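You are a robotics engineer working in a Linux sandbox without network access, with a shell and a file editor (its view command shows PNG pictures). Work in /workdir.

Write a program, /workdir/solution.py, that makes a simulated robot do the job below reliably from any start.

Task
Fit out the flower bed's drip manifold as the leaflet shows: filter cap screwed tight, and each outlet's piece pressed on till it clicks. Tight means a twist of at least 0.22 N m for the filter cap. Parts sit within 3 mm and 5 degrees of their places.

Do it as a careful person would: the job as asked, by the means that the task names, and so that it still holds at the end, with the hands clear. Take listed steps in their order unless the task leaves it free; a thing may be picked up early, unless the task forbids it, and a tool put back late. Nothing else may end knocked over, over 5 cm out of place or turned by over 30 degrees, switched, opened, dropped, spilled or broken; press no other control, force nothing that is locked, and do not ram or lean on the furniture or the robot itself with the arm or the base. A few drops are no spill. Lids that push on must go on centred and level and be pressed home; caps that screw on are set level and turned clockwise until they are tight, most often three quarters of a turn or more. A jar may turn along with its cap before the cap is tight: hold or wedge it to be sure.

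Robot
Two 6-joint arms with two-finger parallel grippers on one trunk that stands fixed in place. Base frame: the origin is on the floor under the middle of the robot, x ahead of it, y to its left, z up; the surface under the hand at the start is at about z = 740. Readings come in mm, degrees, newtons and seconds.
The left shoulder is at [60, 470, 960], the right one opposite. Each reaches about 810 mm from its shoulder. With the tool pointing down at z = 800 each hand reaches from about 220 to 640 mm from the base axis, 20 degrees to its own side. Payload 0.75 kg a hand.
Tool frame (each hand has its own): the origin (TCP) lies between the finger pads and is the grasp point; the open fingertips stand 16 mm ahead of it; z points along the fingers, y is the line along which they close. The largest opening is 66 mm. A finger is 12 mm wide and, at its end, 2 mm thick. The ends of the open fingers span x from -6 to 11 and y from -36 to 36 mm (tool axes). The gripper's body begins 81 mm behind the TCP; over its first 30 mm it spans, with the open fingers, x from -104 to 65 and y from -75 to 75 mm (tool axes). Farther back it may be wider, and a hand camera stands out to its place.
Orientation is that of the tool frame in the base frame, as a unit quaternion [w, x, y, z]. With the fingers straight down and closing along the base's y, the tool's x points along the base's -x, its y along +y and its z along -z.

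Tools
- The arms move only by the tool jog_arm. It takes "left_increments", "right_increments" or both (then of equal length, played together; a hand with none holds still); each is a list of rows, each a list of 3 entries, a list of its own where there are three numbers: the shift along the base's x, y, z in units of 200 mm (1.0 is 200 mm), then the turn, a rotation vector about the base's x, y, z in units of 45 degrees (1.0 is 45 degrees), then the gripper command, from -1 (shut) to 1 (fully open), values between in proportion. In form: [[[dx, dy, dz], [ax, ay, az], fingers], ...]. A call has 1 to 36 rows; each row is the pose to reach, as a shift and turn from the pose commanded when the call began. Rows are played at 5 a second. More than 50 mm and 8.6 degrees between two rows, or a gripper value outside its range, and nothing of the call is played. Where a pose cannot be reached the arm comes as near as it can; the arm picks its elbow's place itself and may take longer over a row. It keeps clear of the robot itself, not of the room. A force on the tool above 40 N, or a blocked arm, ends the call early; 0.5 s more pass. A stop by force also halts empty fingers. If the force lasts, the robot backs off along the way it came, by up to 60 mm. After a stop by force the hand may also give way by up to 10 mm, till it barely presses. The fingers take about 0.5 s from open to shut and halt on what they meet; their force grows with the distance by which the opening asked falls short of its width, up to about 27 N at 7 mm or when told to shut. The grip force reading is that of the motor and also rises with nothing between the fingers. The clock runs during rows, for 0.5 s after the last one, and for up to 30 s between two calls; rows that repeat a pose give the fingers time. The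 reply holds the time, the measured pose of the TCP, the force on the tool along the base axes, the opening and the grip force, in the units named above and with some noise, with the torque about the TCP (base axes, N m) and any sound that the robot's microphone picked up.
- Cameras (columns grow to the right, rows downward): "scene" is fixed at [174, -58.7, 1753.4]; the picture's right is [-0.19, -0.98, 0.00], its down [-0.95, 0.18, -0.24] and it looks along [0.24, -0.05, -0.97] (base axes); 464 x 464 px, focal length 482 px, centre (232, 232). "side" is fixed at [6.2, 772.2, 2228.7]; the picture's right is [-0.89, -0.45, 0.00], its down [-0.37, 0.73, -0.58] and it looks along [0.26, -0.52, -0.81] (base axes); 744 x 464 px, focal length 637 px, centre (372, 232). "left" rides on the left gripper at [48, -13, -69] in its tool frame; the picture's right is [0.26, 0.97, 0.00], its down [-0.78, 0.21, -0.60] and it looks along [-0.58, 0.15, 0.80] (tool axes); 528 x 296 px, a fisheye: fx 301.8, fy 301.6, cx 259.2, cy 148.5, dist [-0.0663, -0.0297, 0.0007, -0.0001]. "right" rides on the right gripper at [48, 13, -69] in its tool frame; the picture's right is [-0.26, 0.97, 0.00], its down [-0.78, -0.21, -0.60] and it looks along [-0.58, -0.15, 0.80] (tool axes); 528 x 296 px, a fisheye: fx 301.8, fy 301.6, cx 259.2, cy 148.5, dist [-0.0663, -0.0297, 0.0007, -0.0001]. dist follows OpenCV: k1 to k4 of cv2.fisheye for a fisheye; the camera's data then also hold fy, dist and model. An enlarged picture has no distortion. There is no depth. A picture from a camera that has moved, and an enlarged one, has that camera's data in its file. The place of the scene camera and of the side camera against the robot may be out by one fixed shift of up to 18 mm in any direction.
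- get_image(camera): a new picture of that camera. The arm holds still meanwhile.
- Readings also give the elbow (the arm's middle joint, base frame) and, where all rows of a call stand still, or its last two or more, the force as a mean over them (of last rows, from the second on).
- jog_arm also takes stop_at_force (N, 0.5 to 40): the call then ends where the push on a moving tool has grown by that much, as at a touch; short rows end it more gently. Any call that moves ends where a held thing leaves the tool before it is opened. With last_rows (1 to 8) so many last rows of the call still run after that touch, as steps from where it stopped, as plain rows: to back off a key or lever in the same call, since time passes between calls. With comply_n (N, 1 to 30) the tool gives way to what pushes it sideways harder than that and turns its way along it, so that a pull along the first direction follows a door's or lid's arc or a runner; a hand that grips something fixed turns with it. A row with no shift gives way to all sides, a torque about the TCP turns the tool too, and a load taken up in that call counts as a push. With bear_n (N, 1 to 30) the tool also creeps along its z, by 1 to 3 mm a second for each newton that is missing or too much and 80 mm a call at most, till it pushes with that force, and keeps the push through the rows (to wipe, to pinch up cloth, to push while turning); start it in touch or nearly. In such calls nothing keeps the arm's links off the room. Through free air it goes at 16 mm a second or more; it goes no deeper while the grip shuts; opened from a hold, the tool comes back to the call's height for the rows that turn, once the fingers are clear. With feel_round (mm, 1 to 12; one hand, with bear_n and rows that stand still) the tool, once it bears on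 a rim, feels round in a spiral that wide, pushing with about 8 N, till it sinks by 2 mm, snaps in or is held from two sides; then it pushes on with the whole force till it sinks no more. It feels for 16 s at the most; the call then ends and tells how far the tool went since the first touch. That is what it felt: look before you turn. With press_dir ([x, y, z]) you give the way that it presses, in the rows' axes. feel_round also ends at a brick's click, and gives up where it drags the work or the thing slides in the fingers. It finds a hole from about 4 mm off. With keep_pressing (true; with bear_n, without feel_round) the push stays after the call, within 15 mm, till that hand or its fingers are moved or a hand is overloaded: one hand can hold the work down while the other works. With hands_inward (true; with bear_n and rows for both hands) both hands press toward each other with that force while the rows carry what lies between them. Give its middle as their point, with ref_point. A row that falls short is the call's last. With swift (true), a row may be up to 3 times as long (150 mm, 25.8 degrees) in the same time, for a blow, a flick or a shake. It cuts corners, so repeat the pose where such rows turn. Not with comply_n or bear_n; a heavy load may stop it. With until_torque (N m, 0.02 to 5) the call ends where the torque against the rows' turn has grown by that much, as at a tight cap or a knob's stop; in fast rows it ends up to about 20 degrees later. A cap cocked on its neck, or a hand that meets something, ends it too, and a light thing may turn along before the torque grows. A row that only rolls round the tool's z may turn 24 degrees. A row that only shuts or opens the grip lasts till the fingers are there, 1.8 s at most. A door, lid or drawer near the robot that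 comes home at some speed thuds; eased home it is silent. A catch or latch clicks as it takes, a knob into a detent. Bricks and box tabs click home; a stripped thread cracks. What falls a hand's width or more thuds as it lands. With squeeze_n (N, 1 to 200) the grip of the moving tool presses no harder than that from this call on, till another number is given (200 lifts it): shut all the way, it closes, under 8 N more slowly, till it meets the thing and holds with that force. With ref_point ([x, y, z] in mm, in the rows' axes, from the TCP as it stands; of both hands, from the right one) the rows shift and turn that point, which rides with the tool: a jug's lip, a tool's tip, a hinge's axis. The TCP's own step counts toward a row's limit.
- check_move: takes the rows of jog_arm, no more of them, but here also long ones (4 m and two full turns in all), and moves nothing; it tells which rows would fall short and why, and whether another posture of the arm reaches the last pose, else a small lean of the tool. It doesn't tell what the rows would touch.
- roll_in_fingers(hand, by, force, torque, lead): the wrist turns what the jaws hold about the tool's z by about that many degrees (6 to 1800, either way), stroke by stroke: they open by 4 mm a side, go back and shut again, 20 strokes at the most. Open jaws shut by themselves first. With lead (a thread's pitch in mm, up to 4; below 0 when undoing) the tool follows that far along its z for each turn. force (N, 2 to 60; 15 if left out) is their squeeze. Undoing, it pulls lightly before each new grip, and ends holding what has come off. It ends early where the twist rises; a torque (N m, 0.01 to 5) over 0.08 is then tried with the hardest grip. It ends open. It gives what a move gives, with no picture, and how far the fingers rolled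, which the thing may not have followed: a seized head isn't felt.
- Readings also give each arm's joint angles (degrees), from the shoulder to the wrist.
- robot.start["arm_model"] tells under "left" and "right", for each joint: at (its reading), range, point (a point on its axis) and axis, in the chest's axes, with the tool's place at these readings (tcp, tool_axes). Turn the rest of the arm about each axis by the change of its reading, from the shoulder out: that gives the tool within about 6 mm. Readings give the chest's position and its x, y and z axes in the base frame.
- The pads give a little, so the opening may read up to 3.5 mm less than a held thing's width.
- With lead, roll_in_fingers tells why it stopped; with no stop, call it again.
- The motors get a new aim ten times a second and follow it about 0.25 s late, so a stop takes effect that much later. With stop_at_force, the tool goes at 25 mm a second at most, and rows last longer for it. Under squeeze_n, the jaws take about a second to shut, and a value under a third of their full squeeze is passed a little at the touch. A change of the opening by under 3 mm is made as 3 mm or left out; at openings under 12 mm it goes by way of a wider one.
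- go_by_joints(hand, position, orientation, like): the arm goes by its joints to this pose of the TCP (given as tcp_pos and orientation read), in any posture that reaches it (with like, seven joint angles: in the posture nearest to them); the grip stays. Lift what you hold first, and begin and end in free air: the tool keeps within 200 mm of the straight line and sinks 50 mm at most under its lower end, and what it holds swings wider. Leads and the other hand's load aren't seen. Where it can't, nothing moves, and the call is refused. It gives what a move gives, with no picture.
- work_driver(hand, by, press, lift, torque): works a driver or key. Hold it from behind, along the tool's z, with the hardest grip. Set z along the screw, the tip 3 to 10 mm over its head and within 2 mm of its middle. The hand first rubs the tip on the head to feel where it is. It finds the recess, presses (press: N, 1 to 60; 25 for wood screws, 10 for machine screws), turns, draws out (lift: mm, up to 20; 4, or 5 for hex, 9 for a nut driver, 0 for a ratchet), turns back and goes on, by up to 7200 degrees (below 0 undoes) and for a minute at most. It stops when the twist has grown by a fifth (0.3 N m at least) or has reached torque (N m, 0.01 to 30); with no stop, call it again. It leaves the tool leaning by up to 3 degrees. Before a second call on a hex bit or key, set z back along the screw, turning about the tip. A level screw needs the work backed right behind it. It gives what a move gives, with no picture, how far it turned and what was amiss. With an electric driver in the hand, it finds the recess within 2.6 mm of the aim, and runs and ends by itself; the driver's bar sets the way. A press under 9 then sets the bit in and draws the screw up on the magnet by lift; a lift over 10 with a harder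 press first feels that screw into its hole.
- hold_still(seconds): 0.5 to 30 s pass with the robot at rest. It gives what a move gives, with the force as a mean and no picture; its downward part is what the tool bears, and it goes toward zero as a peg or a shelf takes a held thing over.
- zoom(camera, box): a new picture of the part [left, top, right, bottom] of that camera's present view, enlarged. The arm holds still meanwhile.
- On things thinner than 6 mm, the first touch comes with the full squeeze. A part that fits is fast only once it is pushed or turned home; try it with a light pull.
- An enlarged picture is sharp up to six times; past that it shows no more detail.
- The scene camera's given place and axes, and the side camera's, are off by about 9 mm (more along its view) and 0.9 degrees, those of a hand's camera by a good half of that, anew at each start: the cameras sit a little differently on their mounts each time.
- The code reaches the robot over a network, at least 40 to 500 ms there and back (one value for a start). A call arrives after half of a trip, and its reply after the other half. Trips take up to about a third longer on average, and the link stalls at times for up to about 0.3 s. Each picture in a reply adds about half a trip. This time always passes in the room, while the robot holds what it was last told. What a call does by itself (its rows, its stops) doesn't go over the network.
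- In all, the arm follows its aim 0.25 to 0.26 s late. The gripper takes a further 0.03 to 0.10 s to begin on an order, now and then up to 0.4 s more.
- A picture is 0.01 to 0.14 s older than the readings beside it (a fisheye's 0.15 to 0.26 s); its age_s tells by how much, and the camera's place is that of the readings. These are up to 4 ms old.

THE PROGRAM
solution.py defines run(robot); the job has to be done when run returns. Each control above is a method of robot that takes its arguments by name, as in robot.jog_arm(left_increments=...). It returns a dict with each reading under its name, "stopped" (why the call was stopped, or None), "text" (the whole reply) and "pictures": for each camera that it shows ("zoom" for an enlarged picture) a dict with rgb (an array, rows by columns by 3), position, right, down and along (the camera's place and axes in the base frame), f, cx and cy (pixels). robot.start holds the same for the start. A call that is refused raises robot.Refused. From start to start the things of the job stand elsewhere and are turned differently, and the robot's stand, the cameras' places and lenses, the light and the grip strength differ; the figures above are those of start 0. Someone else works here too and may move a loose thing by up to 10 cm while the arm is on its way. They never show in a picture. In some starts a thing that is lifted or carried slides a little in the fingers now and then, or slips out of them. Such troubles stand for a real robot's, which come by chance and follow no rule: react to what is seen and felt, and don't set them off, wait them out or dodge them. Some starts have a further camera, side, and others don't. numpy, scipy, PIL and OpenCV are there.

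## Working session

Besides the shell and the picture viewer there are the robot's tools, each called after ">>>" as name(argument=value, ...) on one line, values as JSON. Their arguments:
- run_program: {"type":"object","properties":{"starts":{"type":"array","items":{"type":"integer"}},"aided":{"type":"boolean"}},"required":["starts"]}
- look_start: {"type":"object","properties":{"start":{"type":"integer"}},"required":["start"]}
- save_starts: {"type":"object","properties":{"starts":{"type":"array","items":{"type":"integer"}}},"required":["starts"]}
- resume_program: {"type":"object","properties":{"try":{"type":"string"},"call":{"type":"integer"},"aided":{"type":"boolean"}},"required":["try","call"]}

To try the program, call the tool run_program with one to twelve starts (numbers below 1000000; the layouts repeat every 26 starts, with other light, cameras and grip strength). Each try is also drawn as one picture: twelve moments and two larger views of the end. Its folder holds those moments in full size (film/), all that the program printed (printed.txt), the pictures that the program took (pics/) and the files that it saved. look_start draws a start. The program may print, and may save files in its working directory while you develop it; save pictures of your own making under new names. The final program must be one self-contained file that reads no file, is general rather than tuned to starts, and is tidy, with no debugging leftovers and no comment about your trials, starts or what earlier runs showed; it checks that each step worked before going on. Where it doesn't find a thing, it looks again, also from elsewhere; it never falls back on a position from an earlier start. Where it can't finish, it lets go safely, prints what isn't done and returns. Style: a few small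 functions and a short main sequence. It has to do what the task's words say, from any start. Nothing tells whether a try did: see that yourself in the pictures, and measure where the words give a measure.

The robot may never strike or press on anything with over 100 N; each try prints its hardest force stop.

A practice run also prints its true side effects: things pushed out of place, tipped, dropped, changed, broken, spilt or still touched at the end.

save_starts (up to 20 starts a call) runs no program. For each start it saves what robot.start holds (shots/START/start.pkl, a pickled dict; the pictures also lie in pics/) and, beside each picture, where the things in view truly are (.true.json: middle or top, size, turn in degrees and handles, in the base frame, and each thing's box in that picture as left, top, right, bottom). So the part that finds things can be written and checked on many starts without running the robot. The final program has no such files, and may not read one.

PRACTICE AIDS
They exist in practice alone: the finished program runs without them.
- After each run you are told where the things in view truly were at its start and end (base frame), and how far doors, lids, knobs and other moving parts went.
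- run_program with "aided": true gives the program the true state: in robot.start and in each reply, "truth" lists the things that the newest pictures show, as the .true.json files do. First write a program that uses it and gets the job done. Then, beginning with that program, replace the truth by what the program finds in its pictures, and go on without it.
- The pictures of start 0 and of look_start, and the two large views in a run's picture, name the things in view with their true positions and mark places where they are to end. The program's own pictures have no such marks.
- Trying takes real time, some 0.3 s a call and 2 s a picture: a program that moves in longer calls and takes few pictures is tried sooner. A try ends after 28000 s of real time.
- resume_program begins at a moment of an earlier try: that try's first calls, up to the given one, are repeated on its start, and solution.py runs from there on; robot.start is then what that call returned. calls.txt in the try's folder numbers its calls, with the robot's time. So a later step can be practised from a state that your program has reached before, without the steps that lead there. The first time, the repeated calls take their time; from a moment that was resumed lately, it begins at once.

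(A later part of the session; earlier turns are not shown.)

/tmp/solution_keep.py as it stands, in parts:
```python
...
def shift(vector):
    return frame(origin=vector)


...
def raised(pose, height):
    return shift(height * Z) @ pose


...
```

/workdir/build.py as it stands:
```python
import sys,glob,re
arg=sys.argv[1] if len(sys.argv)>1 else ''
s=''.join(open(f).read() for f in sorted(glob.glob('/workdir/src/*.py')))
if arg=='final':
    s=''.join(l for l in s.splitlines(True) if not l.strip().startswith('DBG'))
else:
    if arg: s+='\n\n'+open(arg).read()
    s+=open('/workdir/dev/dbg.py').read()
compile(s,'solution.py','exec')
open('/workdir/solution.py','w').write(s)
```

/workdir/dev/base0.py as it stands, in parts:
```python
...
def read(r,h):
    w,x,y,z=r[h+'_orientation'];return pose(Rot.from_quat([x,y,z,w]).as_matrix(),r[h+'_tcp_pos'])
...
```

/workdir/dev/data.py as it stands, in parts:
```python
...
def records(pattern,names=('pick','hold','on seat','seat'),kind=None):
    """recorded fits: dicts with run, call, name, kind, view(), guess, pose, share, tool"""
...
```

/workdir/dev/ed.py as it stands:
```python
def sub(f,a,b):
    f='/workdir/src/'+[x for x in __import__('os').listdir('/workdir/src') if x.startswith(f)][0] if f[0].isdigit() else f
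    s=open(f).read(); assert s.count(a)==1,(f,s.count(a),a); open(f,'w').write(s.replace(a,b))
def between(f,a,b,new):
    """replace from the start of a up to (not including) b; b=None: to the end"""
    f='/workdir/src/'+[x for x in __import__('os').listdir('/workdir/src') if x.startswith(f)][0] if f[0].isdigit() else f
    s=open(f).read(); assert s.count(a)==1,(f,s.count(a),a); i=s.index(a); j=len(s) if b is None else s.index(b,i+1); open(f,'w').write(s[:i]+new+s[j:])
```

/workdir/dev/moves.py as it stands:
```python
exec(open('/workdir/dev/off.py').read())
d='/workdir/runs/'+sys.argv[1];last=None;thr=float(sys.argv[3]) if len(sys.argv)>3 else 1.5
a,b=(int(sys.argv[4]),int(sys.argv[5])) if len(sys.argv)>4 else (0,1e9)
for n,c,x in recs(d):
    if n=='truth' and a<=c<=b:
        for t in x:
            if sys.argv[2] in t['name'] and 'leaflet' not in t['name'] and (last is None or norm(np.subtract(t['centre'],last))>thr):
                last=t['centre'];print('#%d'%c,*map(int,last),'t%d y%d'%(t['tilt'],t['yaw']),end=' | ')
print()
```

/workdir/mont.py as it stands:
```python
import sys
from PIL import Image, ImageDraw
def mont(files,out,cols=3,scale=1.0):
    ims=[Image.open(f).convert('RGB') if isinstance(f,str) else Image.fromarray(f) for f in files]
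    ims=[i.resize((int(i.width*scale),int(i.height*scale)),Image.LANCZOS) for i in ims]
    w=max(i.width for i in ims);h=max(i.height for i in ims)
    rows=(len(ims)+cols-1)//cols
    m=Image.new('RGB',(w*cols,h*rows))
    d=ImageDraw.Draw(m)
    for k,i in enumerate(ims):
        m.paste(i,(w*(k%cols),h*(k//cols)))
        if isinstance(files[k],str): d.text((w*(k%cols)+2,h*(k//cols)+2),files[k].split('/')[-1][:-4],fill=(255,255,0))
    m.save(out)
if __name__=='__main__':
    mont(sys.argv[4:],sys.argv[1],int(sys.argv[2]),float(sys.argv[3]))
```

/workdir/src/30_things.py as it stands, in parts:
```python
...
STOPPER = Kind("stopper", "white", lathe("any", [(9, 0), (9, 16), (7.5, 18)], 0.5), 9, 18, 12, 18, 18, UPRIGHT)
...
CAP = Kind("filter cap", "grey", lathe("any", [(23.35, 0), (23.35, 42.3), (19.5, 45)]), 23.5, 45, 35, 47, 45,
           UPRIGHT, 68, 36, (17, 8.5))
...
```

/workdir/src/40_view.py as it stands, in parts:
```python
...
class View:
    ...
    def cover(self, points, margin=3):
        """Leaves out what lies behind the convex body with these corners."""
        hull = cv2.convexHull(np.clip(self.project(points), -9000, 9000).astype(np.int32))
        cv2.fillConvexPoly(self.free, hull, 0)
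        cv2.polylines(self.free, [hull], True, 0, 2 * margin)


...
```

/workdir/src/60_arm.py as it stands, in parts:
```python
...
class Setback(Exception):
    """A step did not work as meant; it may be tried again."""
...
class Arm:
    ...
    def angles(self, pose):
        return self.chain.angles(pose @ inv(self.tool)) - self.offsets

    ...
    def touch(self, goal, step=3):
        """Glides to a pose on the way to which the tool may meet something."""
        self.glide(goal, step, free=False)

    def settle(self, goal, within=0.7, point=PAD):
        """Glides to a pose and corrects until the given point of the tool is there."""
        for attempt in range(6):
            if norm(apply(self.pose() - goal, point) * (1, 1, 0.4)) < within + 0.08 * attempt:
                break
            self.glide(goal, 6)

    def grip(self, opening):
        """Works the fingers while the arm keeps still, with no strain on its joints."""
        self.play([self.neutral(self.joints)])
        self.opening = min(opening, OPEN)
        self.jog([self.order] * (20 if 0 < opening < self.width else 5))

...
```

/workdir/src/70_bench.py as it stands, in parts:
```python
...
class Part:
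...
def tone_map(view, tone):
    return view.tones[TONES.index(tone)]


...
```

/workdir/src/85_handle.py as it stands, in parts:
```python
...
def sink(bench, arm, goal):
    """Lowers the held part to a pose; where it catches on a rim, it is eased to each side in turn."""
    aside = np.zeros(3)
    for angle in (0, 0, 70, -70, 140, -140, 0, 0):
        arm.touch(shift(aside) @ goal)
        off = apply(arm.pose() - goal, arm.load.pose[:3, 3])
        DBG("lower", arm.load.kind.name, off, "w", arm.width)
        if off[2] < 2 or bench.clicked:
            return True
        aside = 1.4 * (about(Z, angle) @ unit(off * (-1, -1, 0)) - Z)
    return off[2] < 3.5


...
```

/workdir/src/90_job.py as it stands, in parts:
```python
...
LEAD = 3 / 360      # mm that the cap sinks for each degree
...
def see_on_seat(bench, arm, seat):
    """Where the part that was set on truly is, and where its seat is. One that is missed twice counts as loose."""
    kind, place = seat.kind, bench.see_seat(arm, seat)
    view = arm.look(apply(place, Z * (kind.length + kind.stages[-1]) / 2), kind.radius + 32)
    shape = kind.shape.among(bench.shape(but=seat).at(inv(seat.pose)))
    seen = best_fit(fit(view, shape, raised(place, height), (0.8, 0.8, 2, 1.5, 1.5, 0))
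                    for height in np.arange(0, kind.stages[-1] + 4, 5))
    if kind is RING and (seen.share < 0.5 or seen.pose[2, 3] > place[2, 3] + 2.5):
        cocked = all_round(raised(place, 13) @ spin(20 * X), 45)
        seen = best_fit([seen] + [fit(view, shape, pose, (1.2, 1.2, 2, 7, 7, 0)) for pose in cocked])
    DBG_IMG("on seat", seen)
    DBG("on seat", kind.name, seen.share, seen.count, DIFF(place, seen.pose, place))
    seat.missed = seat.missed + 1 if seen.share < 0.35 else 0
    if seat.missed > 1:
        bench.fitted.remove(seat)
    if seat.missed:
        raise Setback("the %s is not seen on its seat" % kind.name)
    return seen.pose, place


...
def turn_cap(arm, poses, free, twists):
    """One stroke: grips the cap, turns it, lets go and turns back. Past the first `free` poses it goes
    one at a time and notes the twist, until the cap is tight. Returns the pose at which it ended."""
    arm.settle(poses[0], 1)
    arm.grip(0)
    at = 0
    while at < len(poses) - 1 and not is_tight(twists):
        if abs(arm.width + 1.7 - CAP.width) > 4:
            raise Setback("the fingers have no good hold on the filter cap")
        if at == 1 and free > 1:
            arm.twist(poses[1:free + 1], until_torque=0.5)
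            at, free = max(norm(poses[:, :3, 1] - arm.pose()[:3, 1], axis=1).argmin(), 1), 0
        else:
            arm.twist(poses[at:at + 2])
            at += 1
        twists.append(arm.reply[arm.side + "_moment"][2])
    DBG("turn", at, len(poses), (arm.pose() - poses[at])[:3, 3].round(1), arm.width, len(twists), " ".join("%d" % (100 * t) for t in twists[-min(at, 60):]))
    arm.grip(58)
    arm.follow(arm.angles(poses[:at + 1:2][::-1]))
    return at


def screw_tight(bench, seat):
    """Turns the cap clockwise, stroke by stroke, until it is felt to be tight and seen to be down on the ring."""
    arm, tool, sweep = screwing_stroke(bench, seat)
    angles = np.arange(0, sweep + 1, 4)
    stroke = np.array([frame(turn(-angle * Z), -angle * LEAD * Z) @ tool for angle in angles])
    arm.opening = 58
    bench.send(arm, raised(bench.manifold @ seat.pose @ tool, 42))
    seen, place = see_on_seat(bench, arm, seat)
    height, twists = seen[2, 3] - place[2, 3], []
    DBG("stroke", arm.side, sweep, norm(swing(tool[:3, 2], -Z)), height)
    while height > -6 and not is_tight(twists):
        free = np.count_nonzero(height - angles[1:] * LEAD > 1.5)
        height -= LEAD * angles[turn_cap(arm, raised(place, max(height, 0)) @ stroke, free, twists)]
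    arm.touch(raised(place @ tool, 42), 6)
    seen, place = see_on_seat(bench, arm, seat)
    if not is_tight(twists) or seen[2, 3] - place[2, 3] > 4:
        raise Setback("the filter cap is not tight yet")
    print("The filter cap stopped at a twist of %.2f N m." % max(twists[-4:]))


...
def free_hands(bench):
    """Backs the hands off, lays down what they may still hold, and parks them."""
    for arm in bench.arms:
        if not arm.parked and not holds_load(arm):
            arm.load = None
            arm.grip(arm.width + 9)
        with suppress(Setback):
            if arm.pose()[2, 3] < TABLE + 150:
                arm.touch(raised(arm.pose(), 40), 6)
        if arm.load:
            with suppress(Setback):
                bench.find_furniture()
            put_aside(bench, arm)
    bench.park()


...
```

```bash
cd /workdir && python3 dev/moves.py 026_start12 cap 0.3 142 150; cat > /tmp/a.py <<'E'
exec(open('/workdir/dev/data.py').read())
out={}
for r in records('02[136]_*',names=('on seat','hold','pick')):
    if r['name']!='on seat' and r['kind'] not in (CAP,STOPPER): continue
    v=r['view']();k=r['kind'];free=v.free.copy()
    v.cover(Part(k,r['pose']).hull,0);m=free>v.free
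    out.setdefault((r['name'],k.name),[]).append((round(float(tone_map(v,k.tone)[m].mean()),2),round(float(r['share']),2),r['run'][1:3]+'/'+r['run'][9:],r['call']))
for k,l in out.items():
    seen=set();u=[x for x in sorted(l) if not (x[2] in seen or seen.add(x[2]))]
    print(k,len(l),u[:4],'min share',sorted(x[1] for x in l)[:4])
E
python3 /tmp/a.py
```

```text
#142 481 -101 870 t0 y72 | #143 481 -100 870 t0 y72 | #144 480 -100 847 t0 y71 | #145 481 -100 848 t0 y71 | #146 481 -100 842 t1 y72 | #147 481 -102 843 t0 y72 | #148 482 -100 839 t0 y71 | #149 482 -100 840 t0 y71 | #150 482 -100 878 t0 y71 | 
('on seat', 'filter screen') 19 [(0.48, 0.78, '23/0', 88), (0.51, 0.8, '21/25', 82), (0.54, 0.79, '26/12', 90), (0.56, 0.83, '23/25', 86)] min share [0.78, 0.78, 0.79, 0.8]
('on seat', 'sealing ring') 62 [(0.29, 0.82, '26/10', 110), (0.3, 0.61, '26/12', 123), (0.33, 0.78, '26/11', 123), (0.33, 0.8, '23/5', 325)] min share [0.33, 0.34, 0.36, 0.39]
('pick', 'filter cap') 20 [(0.86, 0.84, '26/12', 125), (0.89, 0.67, '26/8', 168), (0.89, 0.74, '26/10', 112), (0.89, 0.79, '26/1', 120)] min share [0.48, 0.62, 0.67, 0.7]
('hold', 'filter cap') 55 [(0.7, 0.84, '21/25', 311), (0.86, 0.78, '26/1', 126), (0.86, 0.82, '26/12', 134), (0.87, 0.78, '23/5', 333)] min share [0.62, 0.65, 0.68, 0.7]
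('on seat', 'filter cap') 40 [(0.31, 0.36, '26/12', 220), (0.96, 0.68, '23/7', 251), (0.96, 0.74, '23/3', 142), (0.96, 0.74, '26/1', 145)] min share [0.36, 0.39, 0.39, 0.39]
('on seat', 'red dripper') 33 [(0.61, 0.83, '21/19', 302), (0.62, 0.83, '26/14', 453), (0.65, 0.81, '26/10', 443), (0.66, 0.8, '26/1', 438)] min share [0.68, 0.74, 0.75, 0.79]
('on seat', 'sprayer') 16 [(0.69, 0.94, '26/1', 329), (0.7, 0.93, '26/10', 352), (0.72, 0.94, '21/4', 365), (0.76, 0.93, '26/9', 335)] min share [0.86, 0.87, 0.87, 0.88]
('on seat', 'green dripper') 16 [(0.5, 0.86, '26/14', 388), (0.64, 0.79, '23/0', 409), (0.64, 0.83, '26/10', 382), (0.64, 0.84, '26/9', 364)] min share [0.77, 0.78, 0.79, 0.82]
('on seat', 'bubbler') 16 [(0.69, 0.68, '21/25', 656), (0.71, 0.68, '23/25', 417), (0.74, 0.68, '26/9', 392), (0.74, 0.69, '26/11', 446)] min share [0.67, 0.67, 0.67, 0.68]
('pick', 'stopper') 19 [(0.0, 0.1, '26/10', 450), (0.41, 0.92, '21/15', 465), (0.45, 0.9, '21/19', 460), (0.46, 0.93, '26/13', 500)] min share [0.1, 0.88, 0.89, 0.9]
('hold', 'stopper') 52 [(0.06, 0.87, '26/11', 523), (0.1, 0.61, '23/7', 614), (0.1, 0.86, '21/19', 469), (0.11, 0.92, '23/0', 490)] min share [0.48, 0.54, 0.61, 0.65]
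('on seat', 'stopper') 16 [(0.49, 0.94, '21/15', 489), (0.59, 0.93, '21/19', 486), (0.64, 0.86, '26/1', 471), (0.69, 0.87, '26/14', 487)] min share [0.86, 0.86, 0.87, 0.89]
```

```bash
cd /workdir && cat > /tmp/e.py <<'E'
exec(open('/workdir/dev/ed.py').read())
sub('90','seat.missed + 1 if seen.share < 0.35 else 0','seat.missed + 1 if seen.share < 0.46 else 0')
sub('90','''    """One stroke: grips the cap, turns it, lets go and turns back. Past the first `free` poses it goes
    one at a time and notes the twist, until the cap is tight. Returns the pose at which it ended."""
    arm.settle(poses[0], 1)
    arm.grip(0)
''','''    """One stroke: turns the gripped cap, lets go and turns back. Past the first `free` poses it goes
    one at a time and notes the twist, until the cap is tight. Returns the pose at which it ended."""
''')
sub('90','''        free = np.count_nonzero(height - angles[1:] * LEAD > 1.5)
        height -= LEAD * angles[turn_cap(arm, raised(place, max(height, 0)) @ stroke, free, twists)]
''','''        poses, free = raised(place, max(height, 0)) @ stroke, np.count_nonzero(height - angles[1:] * LEAD > 1.5)
        arm.settle(poses[0], 1)
        arm.grip(0)
        if arm.width < 30:
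            bench.fitted.remove(seat)
            raise Setback("the filter cap is not on its seat")
        height -= LEAD * angles[turn_cap(arm, poses, free, twists)]
''')
sub('85','''        arm.touch(shift(aside) @ goal)
''','''        with suppress(Setback):
            arm.touch(shift(aside) @ goal)
''')
E
python3 /tmp/e.py && python3 build.py; grep -h " rim " runs/026*/log.txt | awk '{printf "%s/%s ",$4,$5}'; echo; grep -h "on seat sealing" runs/026*/log.txt | cut -d' ' -f7- | tr '\n' ' '; echo; for f in runs/026*/log.txt; do grep adjust $f | tail -2 | head -1 | cut -d' ' -f4-; done; python3 mont.py v/a.png 4 0.75 runs/026_start{8,9,10,11,12,13,14}/leaflet.png runs/023_start{0,3,7,25}/leaflet.png runs/021_start4/leaflet.png
```

```text
-2.40/0.89 -3.89/1.79 -2.66/1.83 -5.85/0.20 -4.70/0.44 -6.67/0.74 -4.91/0.90 -2.62/1.78 
0.74 145.03 [-0.4 -1.1 -0.9 -0.6 -0.3 -0. ] 0.82 120.79 [-0.5  0.3  1.9 -4.2 -1.9  0. ] 0.78 157.35 [-0.5 -1.3 -0.8  0.   0.4 -0. ] 0.61 79.51 [-0.2  0.1  0.2 -0.8 -2.1  0. ] 0.83 166.01 [-0.5 -0.1 -0.6  0.3 -1.5  0. ] 0.83 162.82 [ 0.3 -0.1 -0.7 -1.3 -0.1 -0. ] 0.82 162.62 [-1.4 -0.6 -0.3  0.6  0.2  0. ] 0.77 150.75 [-0.4  0.9 -0.3 -0.7  0.6 -0. ] 
[2.9, 1.7, 2.5, 1.2, 2.3, 0.7, 0.8, 4.2, 3.5, 3.2, 2.4, 0.5]
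[1.0, 5.2, 1.7, 3.4, 1.0, 2.1, 1.7, 1.5, 1.9, 2.3, 2.2, 2.2]
[0.9, 1.4, 1.2, 2.3, 1.2, 1.8, 2.4, 2.4, 3.6, 2.9, 5.6, 1.8]
[1.5, 2.9, 1.3, 2.8, 1.6, 1.0, 1.9, 1.6, 1.8, 1.6, 2.5, 1.6]
[0.9, 4.4, 1.4, 5.7, 1.3, 0.6, 1.8, 2.7, 4.9, 2.2, 3.3, 1.7]
[1.5, 1.0, 1.4, 1.0, 1.0, 1.5, 0.9, 2.0, 4.0, 3.1, 0.8, 0.9]
[0.9, 3.4, 1.7, 4.4, 2.7, 1.5, 1.3, 1.5, 1.8, 1.1, 1.2, 2.4]
[1.5, 0.7, 2.7, 1.4, 1.6, 2.2, 2.6, 2.3, 3.9, 3.1, 6.2, 2.4]
```

>>> run_program(starts=[12,17,18,20,21,22,23,24], aided=true)

```text
start 12: the program ran to its end; ended at 1293 s after 554 calls; force stops 0; side effects: none; picture: runs/027_start12/film.png
truly, at the start (base frame, mm): drip manifold middle [404.0, -27.0, 781.0], turned 137.0 degrees; filter screen middle [437.0, 331.0, 771.0], turned -157.0 degrees; sealing ring middle [473.0, 270.0, 744.0], turned -73.0 degrees; filter cap middle [667.0, 170.0, 762.0], turned 82.0 degrees; dripper middle [473.0, -222.0, 751.0], turned 169.0 degrees; sprayer middle [406.0, -408.0, 750.0], turned -80.0 degrees; dripper middle [639.0, -94.0, 751.0], turned 126.0 degrees; bubbler middle [709.0, -401.0, 752.0], turned 20.0 degrees; dripper middle [516.0, -444.0, 751.0], turned 6.0 degrees; stopper middle [307.0, -257.0, 749.0], turned -167.0 degrees
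truly, at the end (base frame, mm): drip manifold middle [402.0, -29.0, 781.0], turned 137.0 degrees; filter screen middle [479.0, -103.0, 811.0], turned -119.0 degrees; sealing ring middle [479.0, -103.0, 804.0], turned -20.0 degrees; filter cap middle [480.0, -103.0, 830.0], turned 52.0 degrees; dripper middle [333.0, 35.0, 815.0], turned -175.0 degrees; sprayer middle [412.0, -39.0, 824.0], turned 159.0 degrees; dripper middle [386.0, -14.0, 815.0], turned -170.0 degrees; bubbler middle [359.0, 11.0, 817.0], turned -179.0 degrees; dripper middle [438.0, -63.0, 815.0], turned 155.0 degrees; stopper middle [307.0, 60.0, 809.0], turned -11.0 degrees
The filter cap stopped at a twist of 0.76 N m.
Done: the filter cap is tight and all six pieces have clicked home.

start 17: the program ran to its end; ended at 1173 s after 556 calls; force stops 0; side effects: none; picture: runs/027_start17/film.png
truly, at the start (base frame, mm): drip manifold middle [510.0, 20.0, 781.0], turned 101.0 degrees; filter screen middle [381.0, 31.0, 771.0], turned 125.0 degrees; sealing ring middle [437.0, 307.0, 744.0], turned 169.0 degrees; filter cap middle [354.0, -92.0, 762.0], turned 34.0 degrees; dripper middle [284.0, -362.0, 751.0], turned -175.0 degrees; sprayer middle [587.0, -410.0, 750.0], turned 70.0 degrees; dripper middle [417.0, -393.0, 751.0], turned -56.0 degrees; bubbler middle [492.0, -236.0, 752.0], turned -65.0 degrees; dripper middle [603.0, -294.0, 751.0], turned -58.0 degrees; stopper middle [400.0, -263.0, 749.0], turned -71.0 degrees; manifold leaflet middle [753.0, -167.0, 873.0], turned -90.0 degrees
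truly, at the end (base frame, mm): drip manifold middle [510.0, 20.0, 781.0], turned 101.0 degrees; filter screen middle [531.0, -85.0, 811.0], turned 101.0 degrees; sealing ring middle [530.0, -85.0, 804.0], turned 64.0 degrees; filter cap middle [531.0, -86.0, 830.0], turned 106.0 degrees; dripper middle [520.0, -29.0, 815.0], turned 180.0 degrees; sprayer middle [513.0, 6.0, 824.0], turned 177.0 degrees; dripper middle [506.0, 42.0, 815.0], turned -174.0 degrees; bubbler middle [499.0, 77.0, 817.0], turned -166.0 degrees; dripper middle [492.0, 112.0, 815.0], turned 103.0 degrees; stopper middle [485.0, 148.0, 809.0], turned 135.0 degrees
The filter cap stopped at a twist of 0.68 N m.
Done: the filter cap is tight and all six pieces have clicked home.

start 18: the program ran to its end; ended at 1507 s after 598 calls; force stops 1, the hardest at 40 N; side effects: none; picture: runs/027_start18/film.png
truly, at the start (base frame, mm): drip manifold middle [495.0, 94.0, 781.0], turned -1.0 degrees; filter screen middle [386.0, -71.0, 771.0], turned 120.0 degrees; sealing ring middle [444.0, 217.0, 744.0], turned -138.0 degrees; filter cap middle [585.0, 208.0, 762.0], turned 179.0 degrees; dripper middle [389.0, -134.0, 751.0], turned -34.0 degrees; sprayer middle [545.0, -390.0, 750.0], turned -146.0 degrees; dripper middle [382.0, -316.0, 751.0], turned -140.0 degrees; bubbler middle [556.0, -141.0, 752.0], turned -57.0 degrees; dripper middle [535.0, -269.0, 751.0], turned -125.0 degrees; stopper middle [471.0, -274.0, 749.0], turned 21.0 degrees
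truly, at the end (base frame, mm): drip manifold middle [495.0, 94.0, 781.0], turned -1.0 degrees; filter screen middle [387.0, 95.0, 811.0], turned -130.0 degrees; sealing ring middle [386.0, 95.0, 804.0], turned -150.0 degrees; filter cap middle [387.0, 96.0, 830.0], turned -131.0 degrees; dripper middle [589.0, 92.0, 815.0], turned 119.0 degrees; sprayer middle [481.0, 94.0, 824.0], turned -107.0 degrees; dripper middle [517.0, 93.0, 815.0], turned -96.0 degrees; bubbler middle [553.0, 93.0, 817.0], turned 100.0 degrees; dripper middle [445.0, 95.0, 815.0], turned -92.0 degrees; stopper middle [625.0, 92.0, 809.0], turned 77.0 degrees
The filter cap stopped at a twist of 0.78 N m.
Setback: the stopper is not seen in the fingers
Setback: the stopper is not seen on its seat
Setback: the stopper is not where it was
Done: the filter cap is tight and all six pieces have clicked home.

start 20: the program ran to its end; ended at 1219 s after 537 calls; force stops 0; side effects: none; picture: runs/027_start20/film.png
truly, at the start (base frame, mm): drip manifold middle [434.0, -87.0, 781.0], turned -28.0 degrees; filter screen middle [311.0, 124.0, 771.0], turned -32.0 degrees; sealing ring middle [573.0, 125.0, 744.0], turned -158.0 degrees; filter cap middle [436.0, 121.0, 762.0], turned 6.0 degrees; dripper middle [511.0, -257.0, 751.0], turned -50.0 degrees; sprayer middle [572.0, -355.0, 750.0], turned 61.0 degrees; dripper middle [477.0, -330.0, 751.0], turned -83.0 degrees; bubbler middle [507.0, -430.0, 752.0], turned -103.0 degrees; dripper middle [429.0, -347.0, 751.0], turned 159.0 degrees; stopper middle [471.0, -488.0, 749.0], turned -169.0 degrees
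truly, at the end (base frame, mm): drip manifold middle [433.0, -88.0, 781.0], turned -28.0 degrees; filter screen middle [338.0, -37.0, 811.0], turned 72.0 degrees; sealing ring middle [337.0, -37.0, 804.0], turned 177.0 degrees; filter cap middle [338.0, -37.0, 830.0], turned 49.0 degrees; dripper middle [389.0, -64.0, 815.0], turned -60.0 degrees; sprayer middle [421.0, -81.0, 824.0], turned -109.0 degrees; dripper middle [453.0, -98.0, 815.0], turned -68.0 degrees; bubbler middle [485.0, -115.0, 817.0], turned -67.0 degrees; dripper middle [516.0, -132.0, 815.0], turned -86.0 degrees; stopper middle [548.0, -148.0, 809.0], turned 138.0 degrees
The filter cap stopped at a twist of 0.63 N m.
Done: the filter cap is tight and all six pieces have clicked home.

start 21: the program ran to its end; ended at 1402 s after 599 calls; force stops 0; side effects: none; picture: runs/027_start21/film.png
truly, at the start (base frame, mm): drip manifold middle [498.0, -123.0, 781.0], turned 83.0 degrees; filter screen middle [550.0, 93.0, 771.0], turned 90.0 degrees; sealing ring middle [368.0, 190.0, 744.0], turned 105.0 degrees; filter cap middle [479.0, 238.0, 762.0], turned 170.0 degrees; dripper middle [476.0, -335.0, 751.0], turned 137.0 degrees; sprayer middle [374.0, -399.0, 750.0], turned -114.0 degrees; dripper middle [609.0, -59.0, 751.0], turned -108.0 degrees; bubbler middle [348.0, -180.0, 752.0], turned 75.0 degrees; dripper middle [577.0, -370.0, 751.0], turned -50.0 degrees; stopper middle [681.0, -326.0, 749.0], turned -111.0 degrees; manifold leaflet middle [778.0, -31.0, 873.0], turned -102.0 degrees
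truly, at the end (base frame, mm): drip manifold middle [498.0, -124.0, 781.0], turned 82.0 degrees; filter screen middle [483.0, -231.0, 811.0], turned -25.0 degrees; sealing ring middle [484.0, -232.0, 804.0], turned -88.0 degrees; filter cap middle [484.0, -231.0, 830.0], turned -136.0 degrees; dripper middle [510.0, -31.0, 815.0], turned 170.0 degrees; sprayer middle [496.0, -138.0, 824.0], turned 136.0 degrees; dripper middle [501.0, -102.0, 815.0], turned 153.0 degrees; bubbler middle [505.0, -66.0, 817.0], turned 165.0 degrees; dripper middle [491.0, -173.0, 815.0], turned 142.0 degrees; stopper middle [515.0, 5.0, 809.0], turned -38.0 degrees
The filter cap stopped at a twist of 0.70 N m.
Done: the filter cap is tight and all six pieces have clicked home.

start 22: the program ran to its end; ended at 1090 s after 474 calls; force stops 0; side effects: none; picture: runs/027_start22/film.png
truly, at the start (base frame, mm): drip manifold middle [451.0, 9.0, 781.0], turned 0.0 degrees; filter screen middle [428.0, 164.0, 771.0], turned -124.0 degrees; sealing ring middle [459.0, 235.0, 744.0], turned 52.0 degrees; filter cap middle [574.0, 247.0, 762.0], turned -112.0 degrees; dripper middle [538.0, -262.0, 751.0], turned 147.0 degrees; sprayer middle [354.0, -124.0, 750.0], turned 3.0 degrees; dripper middle [609.0, -350.0, 751.0], turned -104.0 degrees; bubbler middle [308.0, -265.0, 752.0], turned -30.0 degrees; dripper middle [707.0, -371.0, 751.0], turned -101.0 degrees; stopper middle [466.0, -521.0, 749.0], turned -25.0 degrees
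truly, at the end (base frame, mm): drip manifold middle [452.0, 9.0, 781.0], turned 0.0 degrees; filter screen middle [344.0, 8.0, 811.0], turned 107.0 degrees; sealing ring middle [344.0, 10.0, 804.0], turned -171.0 degrees; filter cap middle [344.0, 9.0, 830.0], turned -17.0 degrees; dripper middle [402.0, 9.0, 815.0], turned -73.0 degrees; sprayer middle [438.0, 9.0, 824.0], turned -93.0 degrees; dripper middle [474.0, 9.0, 815.0], turned -89.0 degrees; bubbler middle [510.0, 9.0, 817.0], turned -79.0 degrees; dripper middle [546.0, 9.0, 815.0], turned -75.0 degrees; stopper middle [582.0, 8.0, 809.0], turned 146.0 degrees
The filter cap stopped at a twist of 0.67 N m.
Done: the filter cap is tight and all six pieces have clicked home.

start 23: the program ran to its end; ended at 1117 s after 492 calls; force stops 0; side effects: none; picture: runs/027_start23/film.png
truly, at the start (base frame, mm): drip manifold middle [516.0, 90.0, 781.0], turned -87.0 degrees; filter screen middle [296.0, 81.0, 771.0], turned 142.0 degrees; sealing ring middle [392.0, 180.0, 744.0], turned 11.0 degrees; filter cap middle [511.0, 382.0, 762.0], turned -69.0 degrees; dripper middle [446.0, -219.0, 751.0], turned -75.0 degrees; sprayer middle [502.0, -183.0, 750.0], turned 169.0 degrees; dripper middle [446.0, -152.0, 751.0], turned -92.0 degrees; bubbler middle [568.0, -175.0, 752.0], turned 20.0 degrees; dripper middle [360.0, -262.0, 751.0], turned 8.0 degrees; stopper middle [461.0, -294.0, 749.0], turned 5.0 degrees
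truly, at the end (base frame, mm): drip manifold middle [517.0, 89.0, 781.0], turned -87.0 degrees; filter screen middle [511.0, 196.0, 811.0], turned -56.0 degrees; sealing ring middle [511.0, 197.0, 804.0], turned -86.0 degrees; filter cap middle [510.0, 197.0, 830.0], turned -156.0 degrees; dripper middle [514.0, 139.0, 815.0], turned -160.0 degrees; sprayer middle [516.0, 103.0, 824.0], turned -163.0 degrees; dripper middle [518.0, 67.0, 815.0], turned -157.0 degrees; bubbler middle [520.0, 31.0, 817.0], turned -96.0 degrees; dripper middle [522.0, -5.0, 815.0], turned -94.0 degrees; stopper middle [524.0, -41.0, 809.0], turned -97.0 degrees
The filter cap stopped at a twist of 0.61 N m.
Done: the filter cap is tight and all six pieces have clicked home.

start 24: the program ran to its end; ended at 1165 s after 507 calls; force stops 0; side effects: none; picture: runs/027_start24/film.png
truly, at the start (base frame, mm): drip manifold middle [428.0, 5.0, 781.0], turned -1.0 degrees; filter screen middle [535.0, 261.0, 771.0], turned -135.0 degrees; sealing ring middle [613.0, 178.0, 744.0], turned -64.0 degrees; filter cap middle [488.0, 144.0, 762.0], turned 92.0 degrees; dripper middle [651.0, -224.0, 751.0], turned -130.0 degrees; sprayer middle [351.0, -305.0, 750.0], turned -111.0 degrees; dripper middle [502.0, -253.0, 751.0], turned -164.0 degrees; bubbler middle [580.0, -124.0, 752.0], turned -150.0 degrees; dripper middle [237.0, -348.0, 751.0], turned 165.0 degrees; stopper middle [532.0, -369.0, 749.0], turned -149.0 degrees
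truly, at the end (base frame, mm): drip manifold middle [427.0, 4.0, 781.0], turned -1.0 degrees; filter screen middle [320.0, 6.0, 811.0], turned -170.0 degrees; sealing ring middle [318.0, 5.0, 804.0], turned -1.0 degrees; filter cap middle [319.0, 6.0, 830.0], turned 54.0 degrees; dripper middle [377.0, 5.0, 815.0], turned -63.0 degrees; sprayer middle [413.0, 5.0, 824.0], turned -86.0 degrees; dripper middle [449.0, 4.0, 815.0], turned -82.0 degrees; bubbler middle [485.0, 3.0, 817.0], turned -68.0 degrees; dripper middle [521.0, 3.0, 815.0], turned -86.0 degrees; stopper middle [557.0, 2.0, 809.0], turned -163.0 degrees
The filter cap stopped at a twist of 0.49 N m.
Done: the filter cap is tight and all six pieces have clicked home.
```

View /workdir/v/a.png

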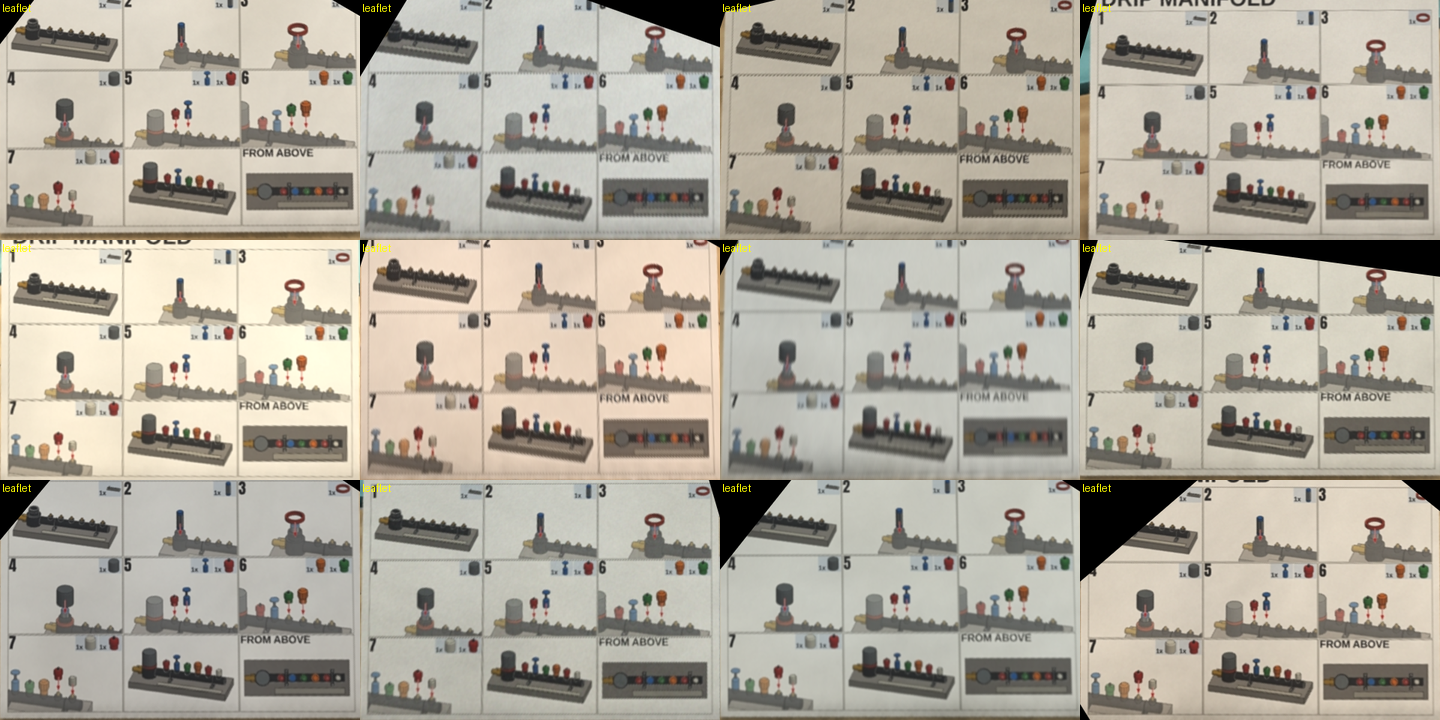

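```bash
cd /workdir; R=runs/027_start18; grep -v " mv " $R/log.txt | grep -B14 -A24 -m1 SETBACK | grep -v -E "gap|furniture" | cut -c1-135; python3 dev/moves.py 027_start18 stopper 1 480 600
```

```text
#510 1279s regain left False
#511 1281s lower stopper [0.07 0.01 4.62] w 16.90
#512 1284s lower stopper [ 0.22 -0.22  3.79] w 16.90
#513 1286s lower stopper [ 0.86 -0.3   3.45] w 16.90
#514 1289s lower stopper [ 0.71 -0.1   3.6 ] w 16.90
#515 1291s lower stopper [ 0.67 -0.56  5.12] w 16.90
#516 1294s lower stopper [ 1.04 -0.68  3.45] w 16.90
#517 1296s lower stopper [ 0.11 -0.08  3.92] w 16.90
#521 1306s seat 0.68 326.22 [-1.3  0.7 -0.2 -0.  -0.2  0.2]
#522 1306s hold stopper 0.83 97.35 [ 2.   0.   1.7 -0.1  1.3  0.1] width 16.90 27.70
#527 1320s lower stopper [-0.3  -0.44  1.15] w 16.90
#528 1320s hold stopper 0.31 14.26 [-0. -0.  0. -0. -0.  0.] width 16.90 28.00
#528 1320s SETBACK the stopper is not seen in the fingers
#543 1356s recognise [586.87 224.28 754.  ] [(0.98, 'stopper', ([0., 0., 1.]))]
#543 1356s poise left 0.27 36.00
#546 1370s seat 0.76 292.64 [-0.6  0.7 -0.1 -0.1 -0.   0.1]
#547 1370s on seat stopper 0.32 58.78 [ 0.  -0.3 -0.1  0.3 -0.2  0. ]
#547 1370s SETBACK the stopper is not seen on its seat
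#556 1390s recognise [586.72 224.35 754.  ] [(0.98, 'stopper', ([0., 0., 1.]))]
#556 1390s PLAN stopper left 0.34 False
#558 1401s pick stopper 0.01 [ 5.7 -0.1  0.2  0.   0.   0. ]
#558 1401s SETBACK the stopper is not where it was
#566 1416s recognise [519.79 168.54 754.  ] [(0.99, 'stopper', ([0., 0., 1.]))]
#566 1416s PLAN stopper left 0.34 False
#568 1428s pick stopper 0.98 [0.6 0.6 0.1 0.  0.  0. ]
#573 1439s gripped 16.90 28.20 [ 0.25 -0.56 -0.3 ] 36.00
#575 1442s hold stopper 0.97 105.91 [-0.9 -0.   0.3 -0.   0.1  0. ] width 16.90 28.40
#579 1455s seat 0.67 303.16 [-1.1  0.1 -0.4 -0.  -0.2  0. ]
#580 1455s hold stopper 0.80 78.95 [ 0.   0.   0.  -0.  -0.2 -0. ] width 16.90 28.00
#581 1460s lower stopper [ 0.82 -0.29  4.83] w 16.90
#480 315 -45 773 t0 y71 | #482 314 -42 749 t0 y71 | #498 314 -40 767 t0 y71 | #500 628 91 837 t0 y68 | #501 627 92 837 t1 y68 | #502 624 91 820 t1 y68 | #504 625 91 821 t1 y68 | #505 625 90 824 t0 y68 | #506 625 91 818 t1 y68 | #507 624 91 816 t1 y68 | #509 626 90 813 t2 y69 | #511 625 91 811 t2 y69 | #518 624 91 832 t2 y69 | #519 626 91 832 t2 y70 | #520 624 93 821 t2 y70 | #523 624 92 816 t0 y70 | #524 625 91 821 t0 y70 | #525 623 90 821 t0 y69 | #526 624 92 820 t0 y70 | #527 624 92 810 t0 y70 | #529 624 92 848 t1 y70 | #534 582 229 771 t0 y-12 | #535 584 230 751 t0 y-13 | #537 584 229 749 t0 y-12 | #557 516 172 749 t0 y-14 | #573 518 172 749 t0 y-14 | #574 517 172 768 t0 y-14 | #576 627 92 835 t0 y77 | #577 626 93 835 t0 y77 | #578 625 92 821 t0 y77 | #581 625 92 814 t0 y77 | #582 625 92 810 t0 y77 | #584 625 91 813 t0 y77 | #585 625 92 810 t0 y77 | #595 624 92 809 t3 y77 | 
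```

```bash
cd /workdir && ls && wc -l src/*.py && cat build.py
```

```text
build.py
dev
mont.py
pics
runs
shots
solution.py
src
start0
v
   68 src/10_geom.py
   89 src/20_shapes.py
   61 src/30_things.py
  161 src/40_view.py
   45 src/50_kin.py
   55 src/55_clear.py
  235 src/60_arm.py
  352 src/70_bench.py
  136 src/80_plan.py
  202 src/85_handle.py
  204 src/90_job.py
 1608 total
import sys,glob,re
arg=sys.argv[1] if len(sys.argv)>1 else ''
s=''.join(open(f).read() for f in sorted(glob.glob('/workdir/src/*.py')))
if arg=='final':
    s=''.join(l for l in s.splitlines(True) if not l.strip().startswith('DBG'))
else:
    if arg: s+='\n\n'+open(arg).read()
    s+=open('/workdir/dev/dbg.py').read()
compile(s,'solution.py','exec')
open('/workdir/solution.py','w').write(s)
```

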